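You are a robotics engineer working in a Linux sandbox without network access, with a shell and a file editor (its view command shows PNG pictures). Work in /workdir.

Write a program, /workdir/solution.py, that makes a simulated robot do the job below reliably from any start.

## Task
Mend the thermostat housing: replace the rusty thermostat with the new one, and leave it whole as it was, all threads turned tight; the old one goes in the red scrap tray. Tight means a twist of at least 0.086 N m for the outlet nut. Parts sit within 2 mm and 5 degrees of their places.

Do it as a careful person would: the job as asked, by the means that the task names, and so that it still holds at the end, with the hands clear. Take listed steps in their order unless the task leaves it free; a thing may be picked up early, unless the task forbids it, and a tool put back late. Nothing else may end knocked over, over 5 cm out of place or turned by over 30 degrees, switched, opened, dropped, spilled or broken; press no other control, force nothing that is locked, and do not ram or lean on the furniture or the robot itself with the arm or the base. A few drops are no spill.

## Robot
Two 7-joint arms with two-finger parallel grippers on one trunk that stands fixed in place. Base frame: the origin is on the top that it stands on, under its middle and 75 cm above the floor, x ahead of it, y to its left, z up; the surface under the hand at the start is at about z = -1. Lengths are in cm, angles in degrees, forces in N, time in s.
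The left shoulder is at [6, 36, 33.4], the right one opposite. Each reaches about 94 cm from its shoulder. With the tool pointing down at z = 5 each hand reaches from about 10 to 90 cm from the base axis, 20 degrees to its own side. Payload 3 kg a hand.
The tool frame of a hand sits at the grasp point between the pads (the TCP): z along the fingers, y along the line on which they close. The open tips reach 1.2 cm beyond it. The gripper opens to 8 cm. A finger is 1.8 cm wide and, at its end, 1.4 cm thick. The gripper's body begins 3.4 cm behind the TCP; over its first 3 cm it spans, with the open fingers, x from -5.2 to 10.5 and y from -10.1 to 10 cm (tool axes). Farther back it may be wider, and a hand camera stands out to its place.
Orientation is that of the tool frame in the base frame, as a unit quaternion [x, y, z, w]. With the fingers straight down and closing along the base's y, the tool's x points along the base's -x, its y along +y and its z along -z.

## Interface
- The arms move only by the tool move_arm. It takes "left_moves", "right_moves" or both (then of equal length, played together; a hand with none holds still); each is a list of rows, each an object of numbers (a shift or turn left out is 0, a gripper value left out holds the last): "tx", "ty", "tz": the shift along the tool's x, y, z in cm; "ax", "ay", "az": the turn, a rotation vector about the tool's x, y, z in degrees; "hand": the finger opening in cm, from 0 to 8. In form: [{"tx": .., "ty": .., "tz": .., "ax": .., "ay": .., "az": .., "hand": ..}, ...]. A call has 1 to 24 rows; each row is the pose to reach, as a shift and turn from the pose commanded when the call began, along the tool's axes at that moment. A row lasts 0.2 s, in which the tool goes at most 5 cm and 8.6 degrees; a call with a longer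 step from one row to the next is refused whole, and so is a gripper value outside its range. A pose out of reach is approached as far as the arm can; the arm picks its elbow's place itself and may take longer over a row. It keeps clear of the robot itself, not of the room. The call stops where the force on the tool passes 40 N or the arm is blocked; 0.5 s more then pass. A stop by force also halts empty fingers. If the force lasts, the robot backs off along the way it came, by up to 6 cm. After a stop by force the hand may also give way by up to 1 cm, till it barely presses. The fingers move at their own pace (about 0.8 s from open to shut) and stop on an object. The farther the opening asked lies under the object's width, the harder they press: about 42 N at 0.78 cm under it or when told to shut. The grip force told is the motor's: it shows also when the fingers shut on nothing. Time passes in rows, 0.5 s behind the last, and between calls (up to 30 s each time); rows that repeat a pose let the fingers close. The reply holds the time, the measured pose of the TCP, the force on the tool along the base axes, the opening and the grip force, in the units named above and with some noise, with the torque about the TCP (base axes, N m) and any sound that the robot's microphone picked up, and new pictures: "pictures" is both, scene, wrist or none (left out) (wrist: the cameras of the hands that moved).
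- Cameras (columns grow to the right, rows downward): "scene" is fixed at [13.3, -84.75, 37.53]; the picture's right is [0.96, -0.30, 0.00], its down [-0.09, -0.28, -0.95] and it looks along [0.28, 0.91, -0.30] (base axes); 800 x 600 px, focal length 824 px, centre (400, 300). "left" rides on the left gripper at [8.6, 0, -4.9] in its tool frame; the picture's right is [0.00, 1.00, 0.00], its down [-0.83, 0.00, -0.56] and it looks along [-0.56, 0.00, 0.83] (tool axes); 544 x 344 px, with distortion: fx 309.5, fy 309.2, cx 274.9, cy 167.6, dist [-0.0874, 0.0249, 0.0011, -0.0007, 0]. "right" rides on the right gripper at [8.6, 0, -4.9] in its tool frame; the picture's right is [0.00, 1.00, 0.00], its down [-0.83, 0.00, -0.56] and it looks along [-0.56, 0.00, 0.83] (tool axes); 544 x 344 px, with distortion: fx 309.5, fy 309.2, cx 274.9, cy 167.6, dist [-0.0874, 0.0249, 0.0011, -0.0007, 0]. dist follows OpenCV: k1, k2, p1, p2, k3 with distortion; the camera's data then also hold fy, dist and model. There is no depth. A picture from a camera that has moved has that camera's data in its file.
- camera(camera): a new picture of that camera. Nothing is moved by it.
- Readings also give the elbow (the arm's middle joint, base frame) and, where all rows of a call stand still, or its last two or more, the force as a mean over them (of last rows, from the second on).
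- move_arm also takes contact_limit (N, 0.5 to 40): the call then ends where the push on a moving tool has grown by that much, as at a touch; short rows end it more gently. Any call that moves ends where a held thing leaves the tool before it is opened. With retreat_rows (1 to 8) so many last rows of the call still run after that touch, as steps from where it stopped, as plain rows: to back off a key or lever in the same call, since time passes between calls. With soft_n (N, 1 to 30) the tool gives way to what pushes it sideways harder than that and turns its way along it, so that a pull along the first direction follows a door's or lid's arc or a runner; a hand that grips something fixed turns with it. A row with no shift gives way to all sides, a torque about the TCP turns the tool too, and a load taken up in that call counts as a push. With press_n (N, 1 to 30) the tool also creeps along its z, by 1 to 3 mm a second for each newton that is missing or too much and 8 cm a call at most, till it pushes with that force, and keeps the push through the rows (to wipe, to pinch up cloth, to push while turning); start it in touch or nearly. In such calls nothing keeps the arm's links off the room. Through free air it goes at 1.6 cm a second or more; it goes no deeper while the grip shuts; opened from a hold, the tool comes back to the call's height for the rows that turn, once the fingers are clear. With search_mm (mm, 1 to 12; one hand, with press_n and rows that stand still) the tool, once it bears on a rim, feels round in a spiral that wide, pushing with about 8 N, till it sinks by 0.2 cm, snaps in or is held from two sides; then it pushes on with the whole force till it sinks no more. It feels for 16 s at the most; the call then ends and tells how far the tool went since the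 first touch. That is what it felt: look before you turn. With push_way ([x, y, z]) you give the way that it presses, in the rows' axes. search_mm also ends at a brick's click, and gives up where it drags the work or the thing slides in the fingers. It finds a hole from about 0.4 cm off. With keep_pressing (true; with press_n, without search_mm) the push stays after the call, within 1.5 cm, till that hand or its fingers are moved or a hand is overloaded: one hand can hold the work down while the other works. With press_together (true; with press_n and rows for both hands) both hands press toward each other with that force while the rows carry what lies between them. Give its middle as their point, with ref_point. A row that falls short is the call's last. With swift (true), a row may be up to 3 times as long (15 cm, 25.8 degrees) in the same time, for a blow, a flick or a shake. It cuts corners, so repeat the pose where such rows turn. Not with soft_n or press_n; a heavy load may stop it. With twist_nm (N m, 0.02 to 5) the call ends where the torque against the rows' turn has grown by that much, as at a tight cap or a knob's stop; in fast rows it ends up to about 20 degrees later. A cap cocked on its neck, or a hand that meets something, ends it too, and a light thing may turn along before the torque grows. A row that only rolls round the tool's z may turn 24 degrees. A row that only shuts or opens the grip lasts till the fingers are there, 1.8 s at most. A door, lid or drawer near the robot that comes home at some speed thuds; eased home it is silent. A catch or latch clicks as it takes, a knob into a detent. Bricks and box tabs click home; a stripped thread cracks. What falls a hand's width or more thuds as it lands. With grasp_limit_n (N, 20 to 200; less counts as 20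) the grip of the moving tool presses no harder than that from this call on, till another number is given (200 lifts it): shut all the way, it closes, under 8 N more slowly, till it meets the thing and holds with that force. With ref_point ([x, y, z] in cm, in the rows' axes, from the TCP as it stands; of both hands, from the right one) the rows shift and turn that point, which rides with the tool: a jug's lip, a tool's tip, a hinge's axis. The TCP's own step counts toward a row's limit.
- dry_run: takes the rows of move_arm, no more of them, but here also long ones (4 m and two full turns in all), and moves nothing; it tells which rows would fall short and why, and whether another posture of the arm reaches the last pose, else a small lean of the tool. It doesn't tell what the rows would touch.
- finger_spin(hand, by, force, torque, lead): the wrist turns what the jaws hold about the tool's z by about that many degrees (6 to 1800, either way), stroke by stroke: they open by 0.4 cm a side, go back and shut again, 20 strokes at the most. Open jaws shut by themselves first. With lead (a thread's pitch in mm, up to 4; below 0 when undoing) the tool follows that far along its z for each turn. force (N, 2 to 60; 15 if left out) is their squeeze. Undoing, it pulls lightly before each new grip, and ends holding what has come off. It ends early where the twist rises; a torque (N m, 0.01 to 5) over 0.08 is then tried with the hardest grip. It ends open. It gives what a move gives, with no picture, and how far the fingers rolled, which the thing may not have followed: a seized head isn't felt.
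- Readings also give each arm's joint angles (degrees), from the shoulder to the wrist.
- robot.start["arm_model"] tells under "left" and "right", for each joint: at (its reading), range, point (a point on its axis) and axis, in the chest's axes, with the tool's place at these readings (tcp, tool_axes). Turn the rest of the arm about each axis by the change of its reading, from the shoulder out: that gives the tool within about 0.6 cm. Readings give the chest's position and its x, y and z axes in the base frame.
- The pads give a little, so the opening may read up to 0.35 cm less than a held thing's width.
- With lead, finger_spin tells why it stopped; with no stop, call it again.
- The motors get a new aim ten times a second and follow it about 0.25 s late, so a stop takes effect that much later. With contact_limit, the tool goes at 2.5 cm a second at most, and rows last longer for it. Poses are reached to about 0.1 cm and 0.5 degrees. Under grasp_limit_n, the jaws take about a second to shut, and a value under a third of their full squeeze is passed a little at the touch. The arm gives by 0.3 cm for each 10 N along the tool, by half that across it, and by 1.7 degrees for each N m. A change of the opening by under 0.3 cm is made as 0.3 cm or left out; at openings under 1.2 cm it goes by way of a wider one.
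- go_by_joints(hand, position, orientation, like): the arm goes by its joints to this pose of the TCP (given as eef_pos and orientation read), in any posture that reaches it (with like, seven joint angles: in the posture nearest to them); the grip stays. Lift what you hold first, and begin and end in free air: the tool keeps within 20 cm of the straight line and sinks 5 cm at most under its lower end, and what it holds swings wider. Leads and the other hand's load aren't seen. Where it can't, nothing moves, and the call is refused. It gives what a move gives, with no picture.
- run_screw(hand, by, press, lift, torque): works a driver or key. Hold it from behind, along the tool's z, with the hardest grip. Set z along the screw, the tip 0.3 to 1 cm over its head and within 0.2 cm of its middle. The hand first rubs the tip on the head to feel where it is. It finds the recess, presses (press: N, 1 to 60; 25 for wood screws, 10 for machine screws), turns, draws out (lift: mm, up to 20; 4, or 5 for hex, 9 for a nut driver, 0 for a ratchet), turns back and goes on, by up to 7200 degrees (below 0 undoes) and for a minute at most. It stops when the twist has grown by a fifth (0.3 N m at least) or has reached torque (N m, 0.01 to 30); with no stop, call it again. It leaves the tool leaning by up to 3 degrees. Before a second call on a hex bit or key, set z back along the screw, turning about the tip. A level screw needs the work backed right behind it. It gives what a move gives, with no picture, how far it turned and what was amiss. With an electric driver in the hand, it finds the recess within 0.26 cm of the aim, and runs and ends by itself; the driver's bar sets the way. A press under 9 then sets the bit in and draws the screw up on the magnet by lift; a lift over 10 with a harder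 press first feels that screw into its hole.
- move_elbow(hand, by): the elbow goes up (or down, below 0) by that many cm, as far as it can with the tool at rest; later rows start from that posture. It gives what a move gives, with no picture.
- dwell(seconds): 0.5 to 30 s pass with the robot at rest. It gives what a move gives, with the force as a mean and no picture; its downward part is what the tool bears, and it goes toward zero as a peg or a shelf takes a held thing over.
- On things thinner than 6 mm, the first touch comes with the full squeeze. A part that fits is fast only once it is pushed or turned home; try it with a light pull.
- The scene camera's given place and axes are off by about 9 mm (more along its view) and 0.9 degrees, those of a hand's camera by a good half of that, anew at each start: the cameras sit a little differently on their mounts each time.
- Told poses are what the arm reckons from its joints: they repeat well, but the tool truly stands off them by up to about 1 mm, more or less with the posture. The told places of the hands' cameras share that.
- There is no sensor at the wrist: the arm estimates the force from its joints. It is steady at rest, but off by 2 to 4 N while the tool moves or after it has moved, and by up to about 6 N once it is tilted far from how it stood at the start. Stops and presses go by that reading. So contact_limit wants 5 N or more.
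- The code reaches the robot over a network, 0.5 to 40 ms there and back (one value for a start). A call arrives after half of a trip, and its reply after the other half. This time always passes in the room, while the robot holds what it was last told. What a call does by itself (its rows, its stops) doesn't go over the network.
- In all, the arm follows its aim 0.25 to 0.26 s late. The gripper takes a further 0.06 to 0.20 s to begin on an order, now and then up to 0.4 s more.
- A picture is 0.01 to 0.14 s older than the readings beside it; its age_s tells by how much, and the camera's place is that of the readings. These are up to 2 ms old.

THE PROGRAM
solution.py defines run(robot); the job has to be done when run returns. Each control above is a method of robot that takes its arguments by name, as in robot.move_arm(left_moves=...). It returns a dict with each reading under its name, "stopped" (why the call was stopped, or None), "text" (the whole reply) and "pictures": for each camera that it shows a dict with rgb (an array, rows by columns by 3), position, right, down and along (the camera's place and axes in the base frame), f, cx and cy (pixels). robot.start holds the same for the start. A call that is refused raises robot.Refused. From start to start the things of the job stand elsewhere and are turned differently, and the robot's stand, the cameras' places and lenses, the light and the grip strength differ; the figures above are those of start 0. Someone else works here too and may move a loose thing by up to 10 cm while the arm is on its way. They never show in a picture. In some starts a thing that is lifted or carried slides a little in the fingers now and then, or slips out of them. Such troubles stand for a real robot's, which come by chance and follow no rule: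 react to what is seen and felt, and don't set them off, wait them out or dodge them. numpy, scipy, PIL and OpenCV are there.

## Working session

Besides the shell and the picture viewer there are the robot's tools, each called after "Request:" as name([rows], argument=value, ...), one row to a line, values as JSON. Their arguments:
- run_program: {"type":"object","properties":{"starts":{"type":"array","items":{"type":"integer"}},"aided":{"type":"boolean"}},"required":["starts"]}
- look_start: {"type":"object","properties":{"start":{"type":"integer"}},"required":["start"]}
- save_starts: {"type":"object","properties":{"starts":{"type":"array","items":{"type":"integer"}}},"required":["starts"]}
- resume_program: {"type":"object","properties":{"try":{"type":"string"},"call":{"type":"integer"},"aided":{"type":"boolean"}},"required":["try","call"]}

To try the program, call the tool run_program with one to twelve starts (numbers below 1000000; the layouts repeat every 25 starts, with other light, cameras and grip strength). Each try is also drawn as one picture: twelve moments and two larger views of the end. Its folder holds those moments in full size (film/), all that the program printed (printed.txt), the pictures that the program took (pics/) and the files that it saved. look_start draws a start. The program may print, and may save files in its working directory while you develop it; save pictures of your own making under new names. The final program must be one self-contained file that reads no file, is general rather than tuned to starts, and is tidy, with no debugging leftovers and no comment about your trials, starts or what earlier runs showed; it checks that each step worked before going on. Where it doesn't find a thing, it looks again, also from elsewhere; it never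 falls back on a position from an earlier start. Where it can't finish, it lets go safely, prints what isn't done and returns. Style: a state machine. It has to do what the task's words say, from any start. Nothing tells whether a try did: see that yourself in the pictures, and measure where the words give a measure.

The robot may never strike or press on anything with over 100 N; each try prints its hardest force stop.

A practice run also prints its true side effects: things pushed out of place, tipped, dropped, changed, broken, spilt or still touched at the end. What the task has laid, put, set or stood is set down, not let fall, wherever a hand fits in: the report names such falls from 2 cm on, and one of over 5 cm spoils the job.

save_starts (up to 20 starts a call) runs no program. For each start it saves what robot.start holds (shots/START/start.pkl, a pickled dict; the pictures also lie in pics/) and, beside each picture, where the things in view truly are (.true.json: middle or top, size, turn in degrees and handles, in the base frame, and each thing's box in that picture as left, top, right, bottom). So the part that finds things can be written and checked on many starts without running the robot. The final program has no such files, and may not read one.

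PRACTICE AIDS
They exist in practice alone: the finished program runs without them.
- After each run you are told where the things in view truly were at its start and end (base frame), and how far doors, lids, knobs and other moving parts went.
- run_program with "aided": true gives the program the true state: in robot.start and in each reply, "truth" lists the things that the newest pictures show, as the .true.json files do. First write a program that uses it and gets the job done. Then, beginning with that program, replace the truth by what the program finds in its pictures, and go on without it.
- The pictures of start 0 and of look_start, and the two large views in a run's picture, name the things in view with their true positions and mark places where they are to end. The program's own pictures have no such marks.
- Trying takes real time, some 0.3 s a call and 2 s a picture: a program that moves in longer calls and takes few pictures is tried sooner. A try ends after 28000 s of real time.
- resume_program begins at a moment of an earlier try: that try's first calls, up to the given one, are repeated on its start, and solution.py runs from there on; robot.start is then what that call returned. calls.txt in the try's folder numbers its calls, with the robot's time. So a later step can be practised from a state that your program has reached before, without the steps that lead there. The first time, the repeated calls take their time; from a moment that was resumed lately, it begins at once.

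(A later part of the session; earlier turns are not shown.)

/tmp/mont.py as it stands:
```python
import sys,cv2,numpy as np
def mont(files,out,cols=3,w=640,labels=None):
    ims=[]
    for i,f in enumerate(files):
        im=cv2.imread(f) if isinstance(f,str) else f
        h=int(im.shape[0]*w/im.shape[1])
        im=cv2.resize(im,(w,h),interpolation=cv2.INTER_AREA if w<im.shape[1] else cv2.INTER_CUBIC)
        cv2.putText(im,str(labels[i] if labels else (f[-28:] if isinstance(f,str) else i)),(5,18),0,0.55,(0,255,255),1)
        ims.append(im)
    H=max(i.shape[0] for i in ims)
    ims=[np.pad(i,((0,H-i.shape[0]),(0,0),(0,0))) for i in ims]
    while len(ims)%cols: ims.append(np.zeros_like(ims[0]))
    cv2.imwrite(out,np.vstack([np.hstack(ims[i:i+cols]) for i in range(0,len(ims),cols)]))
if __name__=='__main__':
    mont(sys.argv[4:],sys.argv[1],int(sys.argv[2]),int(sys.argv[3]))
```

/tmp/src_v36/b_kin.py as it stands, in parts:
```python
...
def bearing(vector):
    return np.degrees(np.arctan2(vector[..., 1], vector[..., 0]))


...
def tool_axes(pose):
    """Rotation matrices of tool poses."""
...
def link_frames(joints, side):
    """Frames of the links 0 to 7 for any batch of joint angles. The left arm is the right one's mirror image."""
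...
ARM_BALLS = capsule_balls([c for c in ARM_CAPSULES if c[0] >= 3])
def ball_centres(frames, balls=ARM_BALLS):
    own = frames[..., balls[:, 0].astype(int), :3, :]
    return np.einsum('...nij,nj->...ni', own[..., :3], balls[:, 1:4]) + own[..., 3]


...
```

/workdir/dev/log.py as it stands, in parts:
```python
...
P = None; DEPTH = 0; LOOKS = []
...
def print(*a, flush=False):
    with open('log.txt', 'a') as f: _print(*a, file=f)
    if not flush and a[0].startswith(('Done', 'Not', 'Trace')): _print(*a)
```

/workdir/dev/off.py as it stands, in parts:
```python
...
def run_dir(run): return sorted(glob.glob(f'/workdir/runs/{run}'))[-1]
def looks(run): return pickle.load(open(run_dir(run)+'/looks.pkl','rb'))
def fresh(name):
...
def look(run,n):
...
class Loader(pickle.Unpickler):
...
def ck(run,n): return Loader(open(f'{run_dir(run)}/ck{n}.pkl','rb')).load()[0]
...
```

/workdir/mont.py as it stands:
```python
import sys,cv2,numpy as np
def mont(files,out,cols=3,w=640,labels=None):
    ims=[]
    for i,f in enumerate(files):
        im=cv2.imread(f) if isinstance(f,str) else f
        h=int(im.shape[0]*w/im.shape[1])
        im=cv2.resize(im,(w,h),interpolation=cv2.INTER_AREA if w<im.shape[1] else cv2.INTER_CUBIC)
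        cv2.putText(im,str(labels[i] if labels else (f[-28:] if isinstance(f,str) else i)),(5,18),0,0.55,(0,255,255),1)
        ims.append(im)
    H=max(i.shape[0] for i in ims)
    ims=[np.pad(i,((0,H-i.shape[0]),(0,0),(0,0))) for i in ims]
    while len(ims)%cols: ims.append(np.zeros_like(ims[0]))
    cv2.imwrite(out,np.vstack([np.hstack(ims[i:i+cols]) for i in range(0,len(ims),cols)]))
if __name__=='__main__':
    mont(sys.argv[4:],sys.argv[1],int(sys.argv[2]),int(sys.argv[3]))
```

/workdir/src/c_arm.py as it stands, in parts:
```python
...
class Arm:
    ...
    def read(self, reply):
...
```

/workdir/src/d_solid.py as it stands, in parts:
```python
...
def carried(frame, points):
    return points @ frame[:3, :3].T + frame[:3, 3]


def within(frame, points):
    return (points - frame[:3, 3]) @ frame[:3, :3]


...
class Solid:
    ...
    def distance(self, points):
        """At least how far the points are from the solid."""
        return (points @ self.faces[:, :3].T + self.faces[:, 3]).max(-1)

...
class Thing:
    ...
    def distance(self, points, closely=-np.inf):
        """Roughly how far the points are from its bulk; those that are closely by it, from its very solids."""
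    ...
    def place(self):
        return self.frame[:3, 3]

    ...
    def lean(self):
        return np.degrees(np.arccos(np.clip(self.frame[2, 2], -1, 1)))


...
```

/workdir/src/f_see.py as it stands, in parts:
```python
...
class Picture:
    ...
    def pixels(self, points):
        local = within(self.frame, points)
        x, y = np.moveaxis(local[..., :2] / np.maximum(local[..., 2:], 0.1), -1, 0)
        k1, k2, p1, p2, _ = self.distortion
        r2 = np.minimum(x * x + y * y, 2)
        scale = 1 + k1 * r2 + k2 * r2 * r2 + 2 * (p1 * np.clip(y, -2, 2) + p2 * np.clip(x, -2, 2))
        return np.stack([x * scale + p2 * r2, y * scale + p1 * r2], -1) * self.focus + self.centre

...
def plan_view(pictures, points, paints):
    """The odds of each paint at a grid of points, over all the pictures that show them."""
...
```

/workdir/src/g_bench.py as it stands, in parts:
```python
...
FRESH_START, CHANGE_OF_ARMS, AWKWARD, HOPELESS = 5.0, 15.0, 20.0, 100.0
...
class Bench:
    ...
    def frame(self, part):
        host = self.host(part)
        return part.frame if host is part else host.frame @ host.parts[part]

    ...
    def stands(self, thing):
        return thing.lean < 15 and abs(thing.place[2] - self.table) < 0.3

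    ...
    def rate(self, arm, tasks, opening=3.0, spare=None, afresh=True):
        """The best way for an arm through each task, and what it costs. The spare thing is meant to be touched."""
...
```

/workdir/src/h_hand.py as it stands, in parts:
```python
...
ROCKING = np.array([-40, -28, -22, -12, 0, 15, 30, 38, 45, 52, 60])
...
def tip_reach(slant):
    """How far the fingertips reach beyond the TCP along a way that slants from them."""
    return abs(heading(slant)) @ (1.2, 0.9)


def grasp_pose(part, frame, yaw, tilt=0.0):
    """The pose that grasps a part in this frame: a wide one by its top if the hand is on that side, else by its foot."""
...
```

View /workdir/view/m.png

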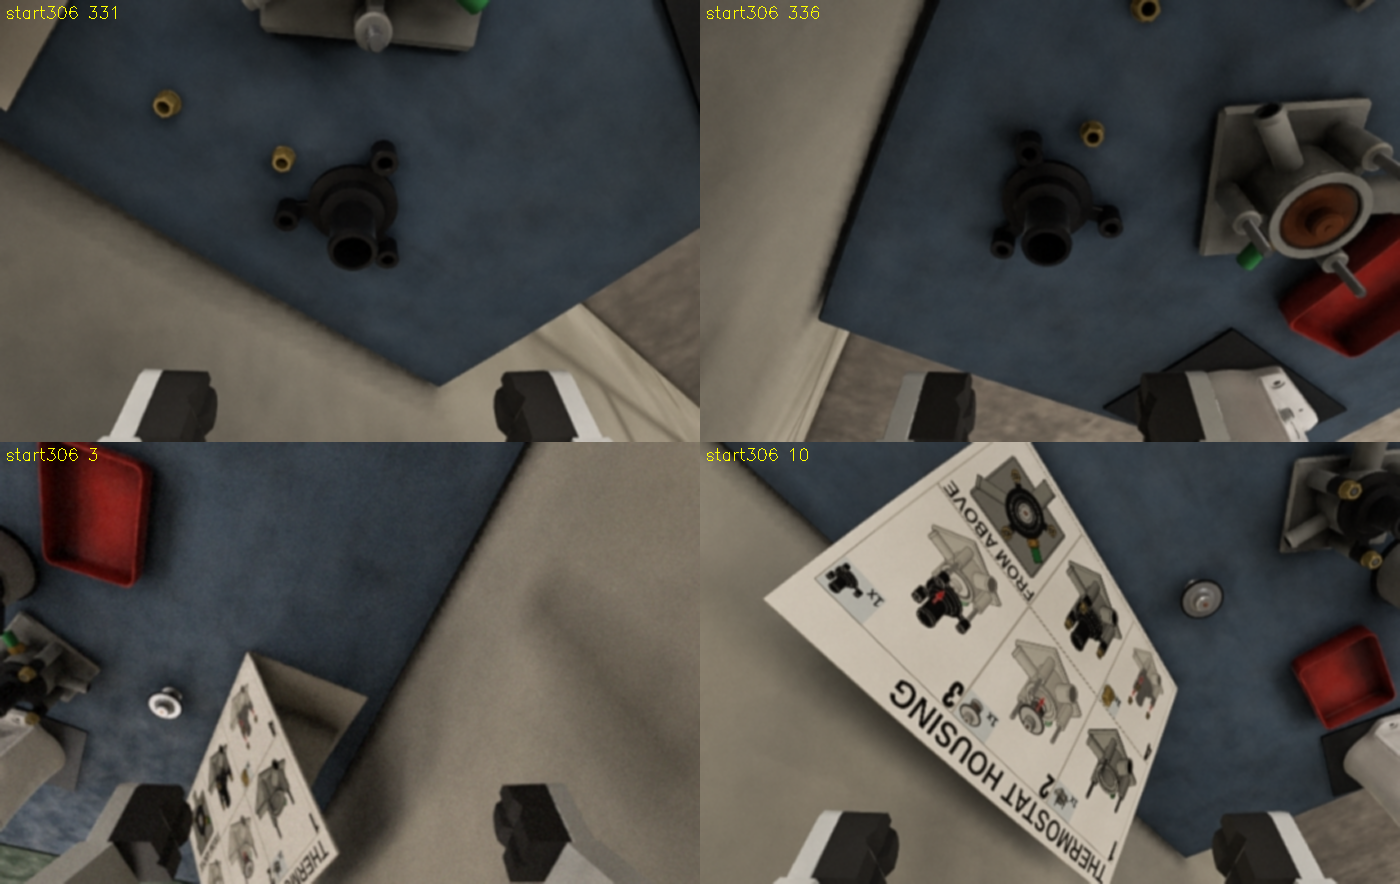

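```bash
cd /workdir && export OMP_NUM_THREADS=1 OPENBLAS_NUM_THREADS=1 && cat > /tmp/u1.py <<'E'
exec(open('/workdir/dev/off.py').read())
for n in (340,358,374,390,407):
    J=ck('038_start306',n); b=J.bench; a=b.arm
    C=ball_centres(link_frames(a.joints,a.side)); k=np.argmax(C[:,0]+ARM_BALLS[:,4])
    d=J.leaflet.distance(C,3.0)-ARM_BALLS[:,4]
    print(n,a.pose,'maxx',C[k,0]+ARM_BALLS[k,4],ARM_BALLS[k],'leaflet',d.min())
import glob
seen=set()
for d in sorted(glob.glob('/workdir/runs/03[3-8]_*'))[::-1]:
    s=int(d.split('start')[1])
    if s in seen: continue
    fs=sorted(glob.glob(d+'/ck*.pkl'),key=lambda f:int(f.split('ck')[-1][:-4]))
    if len(fs)<3: continue
    try: J=Loader(open(fs[2],'rb')).load()[0]
    except Exception as e: print(d,e); continue
    seen.add(s)
    b=J.bench
    if b.bare is None: continue
    cnt=b.bare.sum(1); ys=np.where(b.bare.sum(0)>5)[0]-60
    print(s,s%25,'bare to x',np.where(cnt>8)[0].max(),'y',ys.min(),ys.max(),'leaflet back',carried(J.leaflet.frame,J.leaflet.corners)[:,0].max().round(1), J.leaflet.place, round(J.leaflet.yaw))
E
python /tmp/u1.py
```

```text
340 [  43.44   29.43   21.64 -134.97   -0.41] maxx 51.884220853132284 [ 7.   0.   7.7 -9.2  3. ] leaflet 12.918364777502413
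358 [  42.39   27.44   23.64 -156.46   -0.38] maxx 52.291135022674354 [ 7.   8.7  0.  -5.3  2. ] leaflet 11.580004977041941
374 [  43.45   29.51   21.86 -134.97   -0.18] maxx 51.826310327446166 [ 7.   0.   7.7 -9.2  3. ] leaflet 12.098147266089867
390 [  43.38   29.55   21.72 -134.86   -0.75] maxx 51.91901436580284 [ 7.   0.   7.7 -9.2  3. ] leaflet 12.466110103878167
407 [  43.39   29.4    21.85 -135.08   -0.32] maxx 51.85920939651166 [ 7.   0.   7.7 -9.2  3. ] leaflet 12.624004361422132
319 19 bare to x 54 y -54 59 leaflet back 62.2 [39.39 -3.24 -0.93] -11
308 8 bare to x 54 y -59 51 leaflet back 56.3 [35.09 -0.98 -0.14] 5
306 6 bare to x 54 y -59 50 leaflet back 55.6 [ 35.33 -17.56  -0.41] 3
303 3 bare to x 54 y -53 59 leaflet back 63.1 [41.57 16.12 -0.94] 6
302 2 bare to x 54 y -59 45 leaflet back 60.6 [ 38.06 -27.81  -0.02] 10
301 1 bare to x 54 y -59 58 leaflet back 65.3 [ 41.05 -12.29  -0.31] 16
300 0 bare to x 54 y -59 49 leaflet back 67.2 [ 41.31 -13.5   -0.36] 22
215 15 bare to x 54 y -59 41 leaflet back 55.5 [ 34.52 -21.26  -0.3 ] -5
211 11 bare to x 54 y -59 53 leaflet back 54.7 [35.29 -4.41 -0.9 ] 0
210 10 bare to x 54 y -49 59 leaflet back 61.1 [39.59 11.4  -0.72] 6
209 9 bare to x 54 y -59 52 leaflet back 58.1 [ 38.48 -13.45  -0.35] -1
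205 5 bare to x 54 y -52 59 leaflet back 60.2 [35.54 -0.94 -0.73] -17
/workdir/runs/037_start204 Grip.__new__() takes from 4 to 6 positional arguments but 7 were given
237 12 bare to x 54 y -49 59 leaflet back 64.4 [40.33 24.83 -0.79] -15
222 22 bare to x 54 y -59 47 leaflet back 56.0 [33.7  -3.57 -0.06] 9
217 17 bare to x 54 y -59 59 leaflet back 59.4 [35.15 -9.43 -0.22] -16
216 16 bare to x 54 y -59 40 leaflet back 57.1 [ 37.62 -20.06  -0.53] 0
213 13 bare to x 54 y -59 45 leaflet back 59.2 [39.78 -2.29 -0.3 ] 0
206 6 bare to x 54 y -59 52 leaflet back 55.1 [ 34.85 -17.28  -0.08] 3
204 4 bare to x 54 y -59 47 leaflet back 61.0 [34.86 -7.21 -0.31] 24
131 6 bare to x 54 y -59 50 leaflet back 55.4 [ 35.13 -17.46  -0.43] 3
106 6 bare to x 54 y -59 51 leaflet back 55.3 [ 34.99 -17.44  -0.21] 3
```

```bash
cd /workdir && export OMP_NUM_THREADS=1 OPENBLAS_NUM_THREADS=1 && cat > /tmp/u2.py <<'E'
exec(open('/workdir/dev/off.py').read())
p,T,l=look('038_start306',331)
z=T[0].place[2]
for y in (10,20,30,40):
    xs=np.arange(45,65,0.25); P=np.stack([xs,0*xs+y,0*xs+z],-1)
    o=plan_view([p],P[None],['table'])[0][0]
    print(y, xs[o>0.5].max() if (o>.5).any() else None)
ims=[cv2.imread(f'/workdir/runs/038_start306/film/{n}.png') for n in ('09_622s','10_815s','11_865s','00_0s')]
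print([i.shape for i in ims])
cv2.imwrite('/workdir/view/m.png',np.vstack([np.hstack(ims[:2]),np.hstack(ims[2:])]))
E
python /tmp/u2.py
```

```text
10 55.0
20 53.5
30 51.75
40 50.25
[(400, 640, 3), (400, 640, 3), (400, 640, 3), (400, 640, 3)]
```

View /workdir/view/m.png

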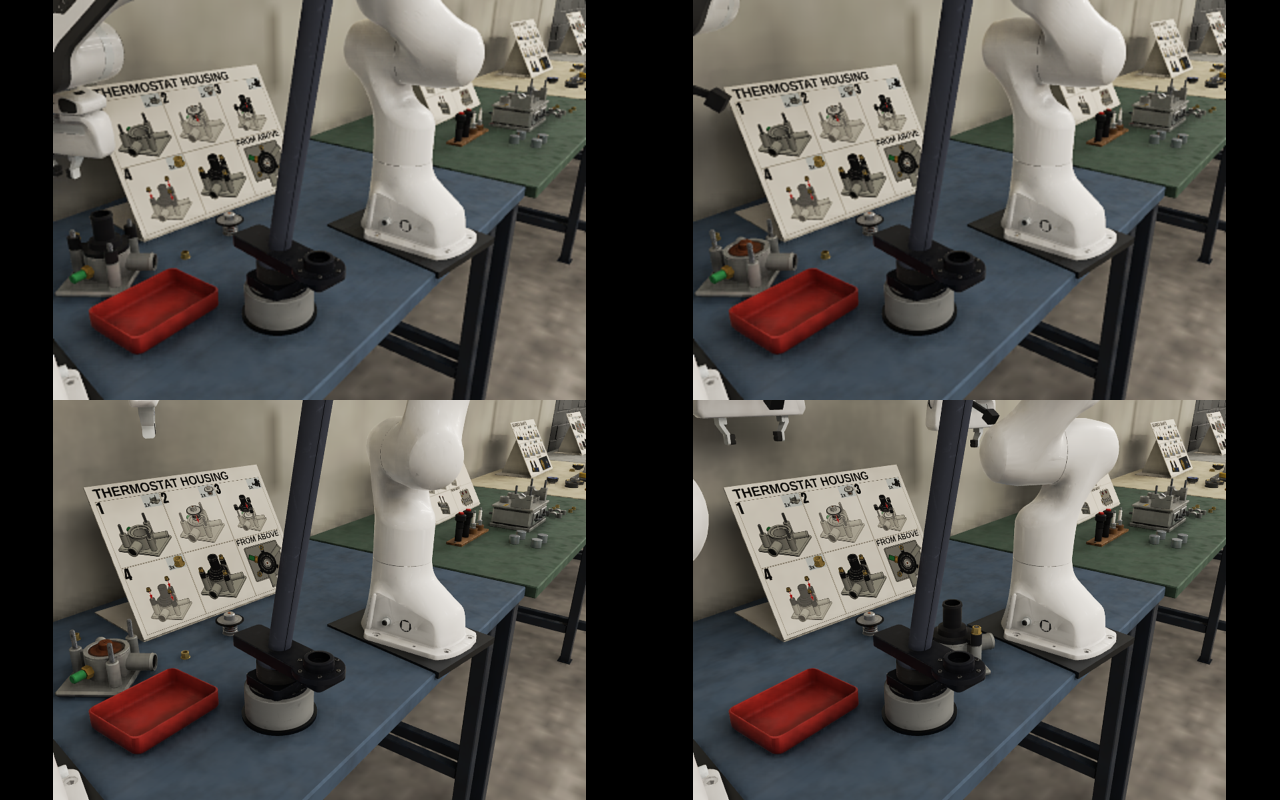

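```bash
cd /workdir && export OMP_NUM_THREADS=1 OPENBLAS_NUM_THREADS=1 && ls -d runs/* | sed 's/.*start//' | awk '{print $1%25}' | sort -n | uniq | tr '\n' ' '; cat > /tmp/u3.py <<'E'
exec(open('/workdir/dev/off.py').read())
import os
seen={}
for d in sorted(glob.glob('/workdir/runs/0[23]*_*'))[::-1]:
    s=int(d.split('start')[1])
    if s%25 in seen or not os.path.exists(d+'/looks.pkl') or not os.path.exists(d+'/ck0.pkl'): continue
    seen[s%25]=d.split('/')[-1]
print(sorted(seen.items()))
json.dump(seen,open('/tmp/lay.json','w'))
ims=[]
G=np.stack(np.meshgrid(np.arange(-20.0,100),np.arange(-90.0,91),-0.5,indexing='ij'),-1)[:,:,0]
for k,run in sorted(seen.items()):
    try:
        L=looks(run)[:6]; P=[look(run,l['n'])[0] for l in L]
    except Exception as e: print(run,repr(e)); continue
    bare=np.any([plan_view([p],G,['table'])[0]>0.5 for p in P],0)
    shown=np.any([cv2.remap(p.clear,np.float32(p.pixels(G)),None,cv2.INTER_NEAREST)>0 for p in P],0)
    im=np.zeros(bare.shape+(3,),np.uint8); im[shown]=(90,90,90); im[bare]=(255,160,60); im[76,:]=(0,0,255); im[20,:]=(0,255,0)
    im=cv2.resize(im[::-1,::-1],None,fx=2,fy=2,interpolation=cv2.INTER_NEAREST); cv2.putText(im,run[4:],(2,14),0,0.5,(0,255,255)); ims.append(im)
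while len(ims)%4: ims.append(0*ims[0])
cv2.imwrite('/workdir/view/m.png',np.vstack([np.hstack(ims[i:i+4]) for i in range(0,len(ims),4)]))
E
python /tmp/u3.py
```

```text
0 1 2 3 4 5 6 7 8 9 10 11 12 13 14 15 16 17 18 19 20 21 22 23 24 [(0, '038_start300'), (1, '038_start301'), (2, '038_start302'), (3, '038_start303'), (4, '037_start204'), (5, '038_start205'), (6, '038_start306'), (8, '038_start308'), (9, '038_start209'), (10, '038_start210'), (11, '038_start211'), (12, '034_start237'), (13, '034_start213'), (14, '033_start139'), (15, '038_start215'), (16, '034_start216'), (17, '034_start217'), (18, '028_start18'), (19, '038_start319'), (20, '033_start145'), (22, '034_start222'), (23, '028_start23')]
```

View /workdir/view/m.png

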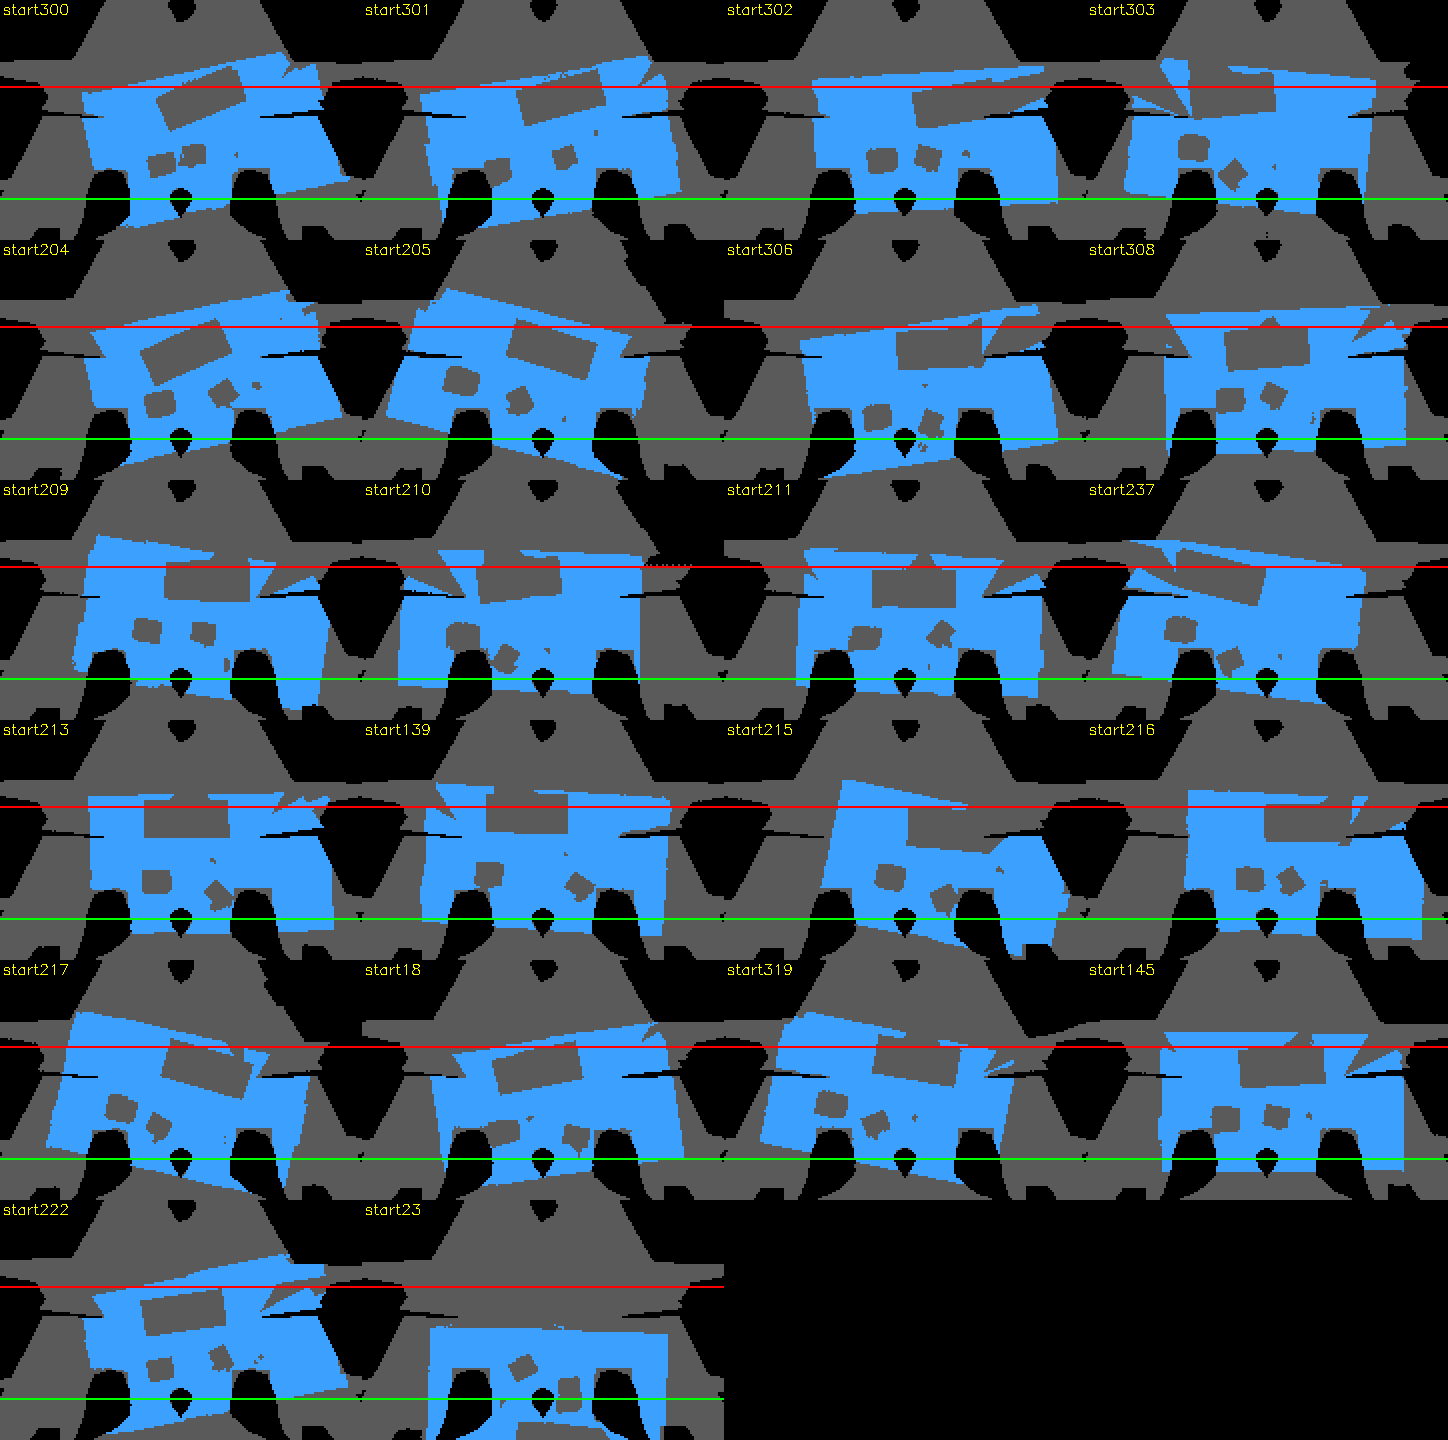

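```bash
cd /workdir && for s in 215 210 211; do grep -n -B3 -A3 "TROUBLE in approach no hand" runs/038_start$s/log.txt | head -9 | cut -c1-200; done; grep -n "stand_up ==" runs/038_start301/log.txt | head -3
```

```text
184- 421    747   sees scrap tray True 0.78 [21.13  7.47 -0.3 ] 77.29 err [0.03 0.27 0.  ] 89.3 tilt 0
185- 422    747   plan_view 28 0.9178026
186- 422    747  fit_new ========= cpu 57
187: 422    747    TROUBLE in approach no hand gets there l1 r227 l287 l282 r228
188- 422    747    take_up right
189- 435    793   approach right [ 24.74 -45.91  10.5  -20.28  42.  ] cost l1 r1 l1 r227 l1 r1 l108 l125 r10 l6 q [ 10.  -1. -36. 161.  -4.  62.  -2.]
190- 438    798    approach right [ 21.36 -65.06  31.7   80.     0.  ] cost r15 r143 l230 q [   1.  -67.  -53.  153.  -47.   85. -101.]
--
223- 510    884   likely_places new thermostat 3 [26.11 -3.75  2.7 ] [21.18 -6.71 -4.69] [ 29.56 -10.16   7.63] [ 30.54 -10.16  -3.7 ] true ([27.0, -3.4, 1.9], 65)
161- 383    733   go [0.05 0.08 0.1 ] F [ 0.2 -2.5  3. ] 3.21
162- 387    736   sees outlet True 0.92 [ 41.05 -23.91  -0.72] 0.52 err [ 0.1   0.01 -0.02] 0.5 tilt 0
163- 387    736  scrap_old ========= cpu 53
164: 387    736    TROUBLE in approach no hand gets there l232 r182 r1 r1 l9
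165- 390    759   approach right [ 28.81  12.13  10.08 143.7    0.  ] cost l1 r1 l3 r7 l1 r2 r1 r1 l9 q [ 86.  22. -20. 130.  14.  31. -89.]
166- 391    759   sees housing True 0.8 [28.84 12.14 -0.72] 63.73 err [0.05 0.09 0.08] 0.7 tilt 0
167- 393    761   sees housing True 0.76 [28.83 12.13 -0.72] 63.73 err [0.03 0.07 0.08] 0.7 tilt 0
--
193- 449    824   likely_places rusty thermostat 3 [18.6  -6.03  1.79] [12.68 -9.97 -4.62] [ 12.19 -12.93   8.2 ] [11.69 -0.6   8.69] true ([19.2, -5.8, 1.5], 65)
180- 417    748   go [-0.2   0.03  0.13] F [0.2 0.4 4. ] 3.25
181- 421    752   sees outlet True 0.91 [39.8  33.04 -0.9 ] 59.83 err [ 1.83  1.02 -0.  ] 0.8 tilt 0
182- 421    752  scrap_old ========= cpu 60
183: 421    752    TROUBLE in approach no hand gets there l227 r1 l11 l1 r227
184- 421    752    take_up left
185- 427    781   approach left [ 23.99 -14.96   9.9  -69.63   0.  ] cost l1 r1 l2 r1 l8 r1 l11 l1 r227 l9 q [ 63.  21.   8. 129.  -6.  30.   5.]
186- 428    781   sees housing True 0.89 [ 23.99 -14.97  -0.9 ] 50.41 err [0.02 0.07 0.1 ] 0.4 tilt 0
--
211- 484    854   likely_places rusty thermostat 3 [22.99  9.94  2.1 ] [20.52 13.39  8.02] [17.07 14.37 -4.8 ] [26.93  7.47  7.52] true ([23.0, 9.6, 1.3], 65)
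73: 179    531  stand_up ========= cpu 14
98: 237    621  stand_up ========= cpu 34
123: 293    702  stand_up ========= cpu 53
```

```bash
cd /workdir && for s in 215 210 211; do grep -n -B2 -A2 "stand_up ===" runs/038_start$s/log.txt | tail -n 42 | head -5 | cut -c1-200; done; sed -n 71,125p runs/038_start301/log.txt | cut -c1-190
```

```text
223- 510    884   likely_places new thermostat 3 [26.11 -3.75  2.7 ] [21.18 -6.71 -4.69] [ 29.56 -10.16   7.63] [ 30.54 -10.16  -3.7 ] true ([27.0, -3.4, 1.9], 65)
224- 510    884   tumble new thermostat 0.88 at [26.11 -3.75  2.7 ] [28.72 -2.83  1.08] lean 65.32 way -163.17 err [-0.08  0.03  0.05] -0.2 tilt 65
225: 510    884  stand_up ========= cpu 83
226- 510    884    TROUBLE in approach no hand gets there r10 r9 l10
227-STAND_UP: no hand gets there
122- 300    617   tumble nut 0.92 at [32.24 -8.12  0.03] [32.86 -7.94  0.13] lean 93.4 way -166.43 err [ 0.13 -0.07  0.1 ] -29.1 tilt 93
123: 300    617  stand_up ========= cpu 36
124- 300    617    take_up right
125- 306    634   approach right [ 32.57  -8.01  12.98 193.57  45.  ] cost r3 r3 l2 r2 q [  51.   -3.   -2.  161. -123.   29.  -27.]
--
168- 395    704   tumble outlet 0.86 at [ 23.99 -14.96   4.3 ] [ 23.95 -15.     4.32] lean 0.1 way -62.05 err [-0.31 -2.07  0.02] 0.4 tilt 0
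169: 395    704  stand_up ========= cpu 55
170- 398    722   approach left [  23.96  -15.     12.82 -129.55    0.  ] cost l5 l5 r5 q [ 83.  18. -12. 129.   6.  33. -63.]
171- 399    722   sees outlet True 0.75 [ 23.97 -15.     4.32] -69.59 err [-0.29 -2.08  0.02] 0.4 tilt 0
--
 179    531   likely_places nut 3 [ 29.41 -11.31   0.44] true ([30.9, -1.0, 0.3], 0) ([29.3, -11.6, 0.3], 180) ([19.6, -16.3, 7.5], 0)
 179    531   tumble nut 0.81 at [ 29.41 -11.31   0.44] [ 29.29 -11.52   0.89] lean 179.63 way -133.4 err [-0.02  0.08  0.04] -29.1 tilt 180
 179    531  stand_up ========= cpu 14
 183    543   approach left [ 29.28 -11.52  13.39  24.1   38.  ] cost l19 l18 r18 q [ 83.  24. -30. 123.  58.  63.  38.]
 184    543   sees nut True 1.0 [ 29.22 -11.57   0.89] 143.12 err [-0.09  0.02  0.04] -28.9 tilt 180
 186    548   sees nut True 0.98 [ 29.26 -11.55   0.89] 143.96 err [-0.04  0.05  0.04] -28.0 tilt 180
 187    548   settle [-0.01 -0.04 -0.12] [0.54 0.19] F [0.5 0.  2.5]
 190    551   settle [-0.04  0.03 -0.07] [0.41 0.16] F [0.8 1.4 1.4]
 192    552   grasp nut 1.6 20.5 [-0.45  0.    0.56] F [0.5 0.6 3.5]
 194    553   check_hold nut 0.97 gap 1.6 fit [-0.44  0.    0.56] [ 0.  0. -0.] hold [-0.45  0.    0.56]  err [-0.01 -0.04  0.08] -26.5 tilt 180
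 197    574   approach left [  26.31    2.54   14.56 -120.    -22.  ] cost l21 l10 l20 q [ 107.  -10.  -51.  161.   40.   19. -101.]
 198    574   check_hold nut 0.0 gap 1.6 fit [-0.45  0.    0.56] [-0. -0. -0.] hold [-0.45  0.    0.56]  err [ 0.07  0.09 -0.04] -21.5 tilt 120
 201    580   check_hold nut 0.0 gap 1.6 fit [-0.45  0.    0.56] [-0.  0. -0.] hold [-0.45  0.    0.56]  err [ 0.01  0.05 -0.  ] -21.5 tilt 120
 202    582   go [-0.05 -0.03  0.04] F [0.6 1.2 5.2] 1.6
 205    585   TROUBLE in stand_up the nut was put down askew
STAND_UP: the nut was put down askew
 205    585  recover ========= cpu 31
 207    587  search ========= cpu 31
 210    593   approach left [ 18.86   4.6   21.69 -20.     0.  ] cost l2 l1 r1 q [ 63. -27.   6. 164.   4.  42.  46.]
 215    598   approach left [  30.89    7.82   21.69 -130.      0.  ] cost l2 q [ 73. -21. -26. 158. -13.  42. -72.]
 220    603   approach left [  32.58   -1.8    21.69 -210.      0.  ] cost l1 q [  91.   -6.  -37.  143.   -5.   42. -151.]
 222    604   likely_places nut 3 [25.85  1.57  0.5 ] [40.51  9.32  2.16] [27.79  0.47  4.09] [29.17  5.72  8.52] true ([30.9, -1.0, 0.3], 0) ([25.9, 1.6, 0.5], 102) ([19.6, -16.3, 7.5], 0)
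 225    610   approach left [ 24.9    2.7   13.39 -50.     0.  ] cost l2 q [ 89.  -5. -29. 160.  -6.  25.  15.]
 230    615   approach left [  26.8     2.7    13.39 -130.      0.  ] cost l1 q [ 90.  -3. -33. 158.  -4.  25. -69.]
 235    620   approach left [  24.8     2.63   13.39 -225.      0.  ] cost l1 q [  99.   -5.  -40.  159.   -8.   25. -159.]
 237    621   likely_places nut 3 [25.79  1.51  0.44] true ([30.9, -1.0, 0.3], 0) ([25.9, 1.6, 0.5], 102) ([19.6, -16.3, 7.5], 0)
 237    621   tumble nut 0.97 at [25.79  1.51  0.44] [26.1   2.12  0.5 ] lean 98.6 way -119.03 err [-0.06  0.05 -0.08] -29.3 tilt 102
 237    621  stand_up ========= cpu 34
 240    629   approach left [  25.96    1.86   13.39 -119.03   15.  ] cost l5 l4 r2 q [ 87.   1. -24. 151. -20.  39. -40.]
 241    629   sees nut True 1.0 [26.12  2.1   0.5 ] 60.06 err [-0.05  0.03 -0.08] -29.9 tilt 102
 243    634   sees nut True 1.0 [26.14  2.12  0.5 ] 60.05 err [-0.03  0.04 -0.08] -29.9 tilt 102
 244    634   settle [-0.04 -0.05 -0.03] [ 0.35 -0.16] F [2.2 0.7 0.7]
 247    638   settle [ 0.01  0.02 -0.07] [ 0.35 -0.16] F [1.7 0.9 0.1]
 249    638   grasp nut 1.6 21.3 [0.07 0.   0.78] F [1.7 0.9 0.4]
 251    640   check_hold nut 1.0 gap 1.6 fit [0.07 0.   0.78] [ 0. -0. -0.] hold [0.07 0.   0.78]  err [-0.    0.03 -0.02] -29.6 tilt 102
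 254    656   approach left [  26.11    2.19   10.89 -120.    -22.  ] cost l20 l6 l21 q [  78.    2.  -18.  157.   65.   22. -120.]
 255    656   check_hold nut 0.0 gap 1.57 fit [0.07 0.   0.78] [ 0.  0. -0.] hold [0.07 0.   0.78]  err [ 0.04 -0.    0.12] 8.9 tilt 63
 257    661   check_hold nut 1.0 gap 1.57 fit [0.1  0.   0.85] [0. 0. 0.] hold [0.07 0.   0.78]  err [ 0.02 -0.02  0.1 ] 9.6 tilt 63
 258    663   go [-0.01  0.03  0.09] F [ 0.7 -0.1  4.1] 1.57
 261    666   TROUBLE in stand_up the nut was put down askew
STAND_UP: the nut was put down askew
 261    666  recover ========= cpu 51
 263    669  search ========= cpu 51
 266    674   approach left [ 18.86   4.6   21.69 -20.     0.  ] cost l2 q [ 48. -28.  22. 164.  15.  43.  37.]
 271    679   approach left [  30.89    7.82   21.69 -130.      0.  ] cost l2 q [ 58. -19. -10. 158.  -5.  41. -78.]
 276    684   approach left [  32.58   -1.8    21.69 -210.      0.  ] cost l1 q [  70.   -5.  -15.  143.   -2.   42. -154.]
 278    685   likely_places nut 3 [25.02  1.3   0.5 ] [27.51  0.19  4.37] [18.66  4.06 12.11] [28.62  5.45  8.52] true ([30.9, -1.0, 0.3], 0) ([25.2, 1.2, 0.5], 93) ([19.6, -16.3, 7.5], 0)
 281    691   approach left [ 24.07   2.43  13.39 -50.     0.  ] cost l2 q [ 64.  -4.  -2. 160.  -0.  25.  12.]
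 286    696   approach left [  25.97    2.43   13.39 -130.      0.  ] cost l1 q [ 65.  -3.  -6. 158.  -0.  25. -71.]
 291    701   approach left [  23.97    2.35   13.39 -225.      0.  ] cost l1 q [  69.   -4.   -7.  160.   -1.   24. -162.]
 293    702   likely_places nut 3 [25.24  1.24  0.44] true ([30.9, -1.0, 0.3], 0) ([25.2, 1.2, 0.5], 93) ([19.6, -16.3, 7.5], 0)
 293    702   tumble nut 0.84 at [25.24  1.24  0.44] [25.47  1.71  0.52] lean 95.56 way -128.09 err [-0.06  0.08 -0.03] -26.0 tilt 93
 293    702  stand_up ========= cpu 53
 297    715   approach left [25.29  1.47 13.39 51.91 15.  ] cost l3 l3 r2 q [ 54.  -3.   6. 158.  39.  23.  77.]
 298    715   sees nut True 0.96 [25.5   1.69  0.52] -27.96 err [-0.04  0.06 -0.03] -26.0 tilt 93
```

```bash
cd /workdir && export OMP_NUM_THREADS=1 OPENBLAS_NUM_THREADS=1 && cat > /tmp/u4.py <<'E'
exec(open('/workdir/dev/off.py').read())
for run,n in (('038_start215',510),('038_start301',237)):
    J=ck(run,n); b=J.bench
    part=next(t for t in b.things if not b.stands(t))
    print([(t.name,t.place[:2].round()) for t in b.things])
    grips = list(product(bearing(part.frame[:, 2]) - part.yaw + np.arange(0, 360, 22.5), ROCKING))
    poses=np.array([grasp_pose(part, part.frame, *grip) for grip in grips])
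    x, y, z = (part.frame[:3, 2] @ tool_axes(poses)).T
    slants, skews = np.degrees(np.arctan2(x, -z)), np.degrees(np.arctan2(abs(y), np.hypot(x, z)))
    costs = abs(slants - np.clip(slants, -22, 45)) / 2 + abs(slants) / 10 + skews / 2
    if part.wide: costs += HOPELESS * ((skews > 25) | (abs(slants) > 88) & (part.lean < 120))
    R=[b.rate(a,poses[:,None],part.grip.opening+.7,part)[0].reshape(16,-1) for a in b.arms]
    for k in (0,8):
        print(ROCKING); print(' z',poses[:,2].reshape(16,-1)[k]-b.table); print(' slant',slants.reshape(16,-1)[k].round()); print(' cost',costs.reshape(16,-1)[k].round()); print(' L',R[0][k].round()); print(' R',R[1][k].round())
# lowest hand point by tilt
B=ARM_BALLS[ARM_BALLS[:,0]==7]
for t in (-40,-34,-28,-22,-12,0,30,38,45,52,60,70):
    A=tool_axes((0,0,0,0,t)); print(t, ((B[:,1:4]@A.T)[:,2]-B[:,4]).min().round(2), -tip_reach(t).round(2))
E
python /tmp/u4.py
```

```text
[('scrap tray', array([21.,  7.])), ('leaflet', array([ 35., -21.])), ('housing', array([ 23., -14.])), ('nut', array([36.,  7.])), ('nut', array([31.,  3.])), ('nut', array([ 26., -22.])), ('outlet', array([43., 23.])), ('new thermostat', array([29., -3.]))]
[-40 -28 -22 -12   0  15  30  38  45  52  60]
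 z [1.82 1.8  3.09 3.17 3.24 3.3  3.32 3.31 3.29 3.27 3.23]
 slant [-105.  -93.  -87.  -77.  -65.  -50.  -35.  -27.  -20.  -13.   -5.]
 cost [152. 145.  41.  35.  28.  19.  10.   5.   2.   1.   1.]
 L [164. 157. 143. 140. 151. 142. 139. 140. 141. 150. 172.]
 R [164. 158. 143. 141. 159. 151. 139. 140. 141. 151. 169.]
[-40 -28 -22 -12   0  15  30  38  45  52  60]
 z [3.31 3.32 3.32 3.29 3.24 3.15 1.81 1.82 1.8  1.77 1.7 ]
 slant [ 25.  37.  43.  53.  65.  80.  95. 103. 110. 117. 125.]
 cost [  3.   4.   4.   9.  17.  26. 135. 139. 144. 148. 153.]
 L [368. 366. 364. 364. 151. 141.  10. 142. 182. 183. 183.]
 R [368. 367. 366. 366. 160. 140.   9. 142. 182. 182. 182.]
[('housing', array([ 20., -11.])), ('scrap tray', array([15., 22.])), ('leaflet', array([ 41., -12.])), ('new thermostat', array([ 33., -26.])), ('nut', array([31., -1.])), ('nut', array([26.,  2.]))]
[-40 -28 -22 -12   0  15  30  38  45  52  60]
 z [1.72 1.7  1.67 1.58 1.42 1.61 1.71 1.72 1.7  1.67 1.6 ]
 slant [-139. -127. -121. -111.  -99.  -84.  -69.  -61.  -54.  -47.  -39.]
 cost [72. 65. 61. 55. 48. 39. 30. 25. 21. 17. 12.]
 L [168. 122.  10.  18.  27.  19. 131. 145. 171. 183. 185.]
 R [167. 123.  11.  19.  19. 248. 360. 375. 389. 410. 410.]
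[-40 -28 -22 -12   0  15  30  38  45  52  60]
 z [1.72 1.7  1.67 1.58 1.42 1.61 1.71 1.72 1.7  1.67 1.6 ]
 slant [ 59.  71.  77.  87.  99. 114. 129. 137. 144. 151. 159.]
 cost [13. 20. 23. 29. 37. 46. 55. 59. 64. 68. 73.]
 L [310. 390. 368. 245. 245.  24.   7.   7.  12. 124. 143.]
 R [408. 385. 376. 389. 125.  17.   6.   6.  11. 123. 142.]
-40 -3.53 -1.5
-34 -2.47 -1.5
-28 -1.4 -1.48
-22 -0.35 -1.45
-12 1.38 -1.36
0 3.3 -1.2
30 1.21 -1.49
38 0.29 -1.5
45 -0.56 -1.48
52 -1.42 -1.45
60 -2.41 -1.38
70 -3.64 -1.26
```

```bash
cd /workdir && for d in runs/02[5-9]* runs/03*; do f=$d/log.txt; [ -f $f ] || continue; awk -v d=$d '/ grasp /{g=$0} /DROP/{drop=1} / grasp /{drop=0} /approach/{a=$0} /TROUBLE.*slipped/{if(!drop){print d; print "   " substr(g,1,100); print "   " substr(a,1,100); print "   " substr($0,1,100)}}' $f; done; grep -c SLID runs/03[3-8]*/log.txt | grep -v ":0"
```

```text
runs/034_start206
    360    690   grasp outlet 3.26 29.0 [0.01 0.   4.74] F [-0.1 -0.1  0.7]
    367    696   approach right [40.03 28.06  8.22 43.43  0.6 ] cost r5 r4 q [ 77.  52. -19.  81.  19. 
    368    696    TROUBLE in check_hold the outlet has slipped out of the fingers
runs/034_start211
     79    182   grasp nut 1.22 42.9 [ 0.1  -0.    1.53] F [0.2 0.3 2.3]
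     87    195   approach left [ 27.05  -4.08  10.33 -63.54  -0.09] cost l11 l23 l11 l23 q [ 55.  10.  
     88    195    TROUBLE in check_hold the nut has slipped out of the fingers
runs/034_start211
    224    522   grasp outlet 3.19 43.0 [0.03 0.   4.85] F [0.  0.3 1.7]
    228    530   approach left [  30.99  -31.99   13.28 -209.04   -0.25] cost l8 l28 q [  35.   58.   5
    229    530    TROUBLE in check_hold the outlet has slipped out of the fingers
runs/037_start209
    140    339   grasp nut 1.26 26.5 [0.03 0.   1.52] F [-1.5 -0.6  1. ]
    145    344    TROUBLE in approach the left arm stopped: stopped in row 7 (left hand): the held thin
    147    345    TROUBLE in check_hold the nut has slipped out of the fingers
runs/038_start303
    914   1412   grasp nut 1.41 42.3 [0.03 0.   1.52] F [-0.2  0.5  2.1]
    918   1414    TROUBLE in approach the right arm stopped: stopped in row 4 (right hand): the held th
    920   1415    TROUBLE in check_hold the nut has slipped out of the fingers
runs/033_start101/log.txt:1
runs/033_start103/log.txt:5
runs/033_start106/log.txt:2
runs/033_start114/log.txt:1
runs/033_start119/log.txt:5
runs/033_start120/log.txt:2
runs/033_start128/log.txt:4
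runs/033_start131/log.txt:1
runs/033_start144/log.txt:3
runs/034_start205/log.txt:8
runs/034_start206/log.txt:3
runs/034_start209/log.txt:2
runs/034_start213/log.txt:2
runs/034_start215/log.txt:22
runs/034_start216/log.txt:2
runs/034_start217/log.txt:3
runs/034_start222/log.txt:3
runs/034_start237/log.txt:4
runs/037_start204/log.txt:2
runs/037_start205/log.txt:5
runs/037_start209/log.txt:1
runs/037_start215/log.txt:2
runs/038_start205/log.txt:5
runs/038_start210/log.txt:1
runs/038_start211/log.txt:3
runs/038_start215/log.txt:1
runs/038_start300/log.txt:2
runs/038_start301/log.txt:2
runs/038_start303/log.txt:7
runs/038_start306/log.txt:1
runs/038_start319/log.txt:2
```

```bash
cd /workdir && export OMP_NUM_THREADS=1 OPENBLAS_NUM_THREADS=1 && cat > /tmp/u5.py <<'E'
exec(open('/workdir/dev/off.py').read())
def last(run):
    return max(int(f.split('ck')[-1][:-4]) for f in glob.glob(run_dir(run)+'/ck*.pkl'))
for run in ('038_start209','038_start308','038_start302','038_start300','038_start215','038_start210','038_start211'):
    J=ck(run,last(run)); b=J.bench
    c=[t for t in b.things if not b.stands(t)] or sorted([t for t in b.things if t.name=='nut'],key=lambda t:np.linalg.norm(t.place-J.housing.place))
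    part=c[0]
    print(run,part.name,part.lean.round(),'rel housing',within(J.housing.frame,part.place),[p.name for p in J.housing.parts],[(t.name,t.place[:2].round()) for t in b.things])
    grips = list(product(np.arange(0, 360, 10), (-28,-15,0,15,30,38,45,52)))
    poses=np.array([grasp_pose(part, part.frame, *grip) for grip in grips])
    o=part.grip.opening
    F=np.array([(0,s*(o/2+y),z,0.9) for s in (-1,1) for y,z in ((0.6,0.1),(1.3,-1.3),(1.3,-2.6))])
    B=ARM_BALLS[ARM_BALLS[:,0]==7][:,1:]
    out=[]
    for S in (F,B):
        C=poses[:,None,:3]+np.einsum('pij,nj->pni',tool_axes(poses),S[:,:3])
        out.append(np.min([(t.distance(C,4.0)-S[:,3]).min(1) for t in b.things if t is not part],0))
    m=np.minimum(out[0]+.3,out[1])
    for k in np.argsort(-m)[:4]: print('   ',grips[k],out[0][k].round(2),out[1][k].round(2))
E
python /tmp/u5.py 2>&1 | sed 's/array//g; s/np.int64//g'
```

```text
038_start209 nut 1.0 rel housing [5.95 4.47 1.03] ['nut', 'nut', 'outlet', 'rusty thermostat'] [('housing', ([ 23., -11.])), ('scrap tray', ([25., 17.])), ('leaflet', ([ 38., -13.])), ('new thermostat', ([  9., -23.])), ('nut', ([29., -8.]))]
    ((340), 45) 0.52 1.08
    ((340), 38) 0.52 0.8
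    ((350), 45) 0.29 1.35
    ((350), 52) 0.28 0.48
038_start308 nut 1.0 rel housing [ 5.41 -3.7   1.07] ['nut', 'nut', 'outlet', 'rusty thermostat'] [('scrap tray', ([20., 18.])), ('leaflet', ([35., -1.])), ('new thermostat', ([ 11., -23.])), ('housing', ([25., -4.])), ('nut', ([ 28., -10.]))]
    ((130), -15) -0.32 0.07
    ((130), -28) -0.35 0.29
    ((330), 30) -0.05 -0.06
    ((320), 38) -0.17 -0.13
038_start302 nut 0.0 rel housing [-0.05 -4.62  1.01] ['outlet', 'rusty thermostat'] [('housing', ([ 20., -11.])), ('scrap tray', ([20., 12.])), ('leaflet', ([ 38., -28.])), ('new thermostat', ([ 23., -31.])), ('nut', ([31.,  1.])), ('nut', ([39.,  4.])), ('nut', ([ 19., -16.]))]
    ((40), -28) -1.02 -0.26
    ((200), 52) -1.03 -0.36
    ((220), 52) -1.03 -0.51
    ((260), 45) -1.03 -0.69
038_start300 nut 99.0 rel housing [10.27 -1.15  0.84] ['nut', 'nut', 'outlet', 'rusty thermostat'] [('scrap tray', ([18., 10.])), ('leaflet', ([ 41., -14.])), ('new thermostat', ([ 23., -26.])), ('housing', ([25., -9.])), ('nut', ([36., -9.]))]
    ((10), 15) 0.91 -0.33
    ((0), 15) 1.01 -0.34
    ((350), 15) 2.36 -0.37
    ((20), 15) 0.91 -0.38
038_start215 new thermostat 65.0 rel housing [11.84  3.7   1.38] [] [('scrap tray', ([21.,  7.])), ('leaflet', ([ 35., -21.])), ('housing', ([ 23., -14.])), ('nut', ([36.,  7.])), ('nut', ([31.,  3.])), ('nut', ([ 26., -22.])), ('outlet', ([43., 23.])), ('new thermostat', ([29., -3.]))]
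    ((230), 15) 1.5 1.5
    ((170), 30) 1.83 1.45
    ((230), 0) 1.21 1.42
    ((220), 0) 1.31 1.34
038_start210 rusty thermostat 65.0 rel housing [-18.9   -0.59   1.37] [] [('scrap tray', ([22., 39.])), ('leaflet', ([40., 11.])), ('new thermostat', ([15., -2.])), ('housing', ([29., 12.])), ('nut', ([32., -3.])), ('nut', ([13., 10.])), ('nut', ([31., -9.])), ('outlet', ([ 41., -24.])), ('rusty thermostat', ([21., -5.]))]
    ((150), 0) 1.77 3.32
    ((330), 0) 1.77 3.18
    ((150), 52) 1.73 4.72
    ((150), 45) 1.7 4.74
038_start211 rusty thermostat 65.0 rel housing [17.14 15.01  1.34] [] [('scrap tray', ([21., 20.])), ('leaflet', ([35., -4.])), ('new thermostat', ([  7., -11.])), ('housing', ([ 24., -15.])), ('nut', ([25., -2.])), ('nut', ([30.,  3.])), ('nut', ([19., -1.])), ('outlet', ([40., 33.])), ('rusty thermostat', ([23.,  8.]))]
    ((180), 30) 2.96 2.94
    ((170), 30) 3.37 2.94
    ((160), 30) 3.16 2.92
    ((150), 30) 2.93 2.73
```

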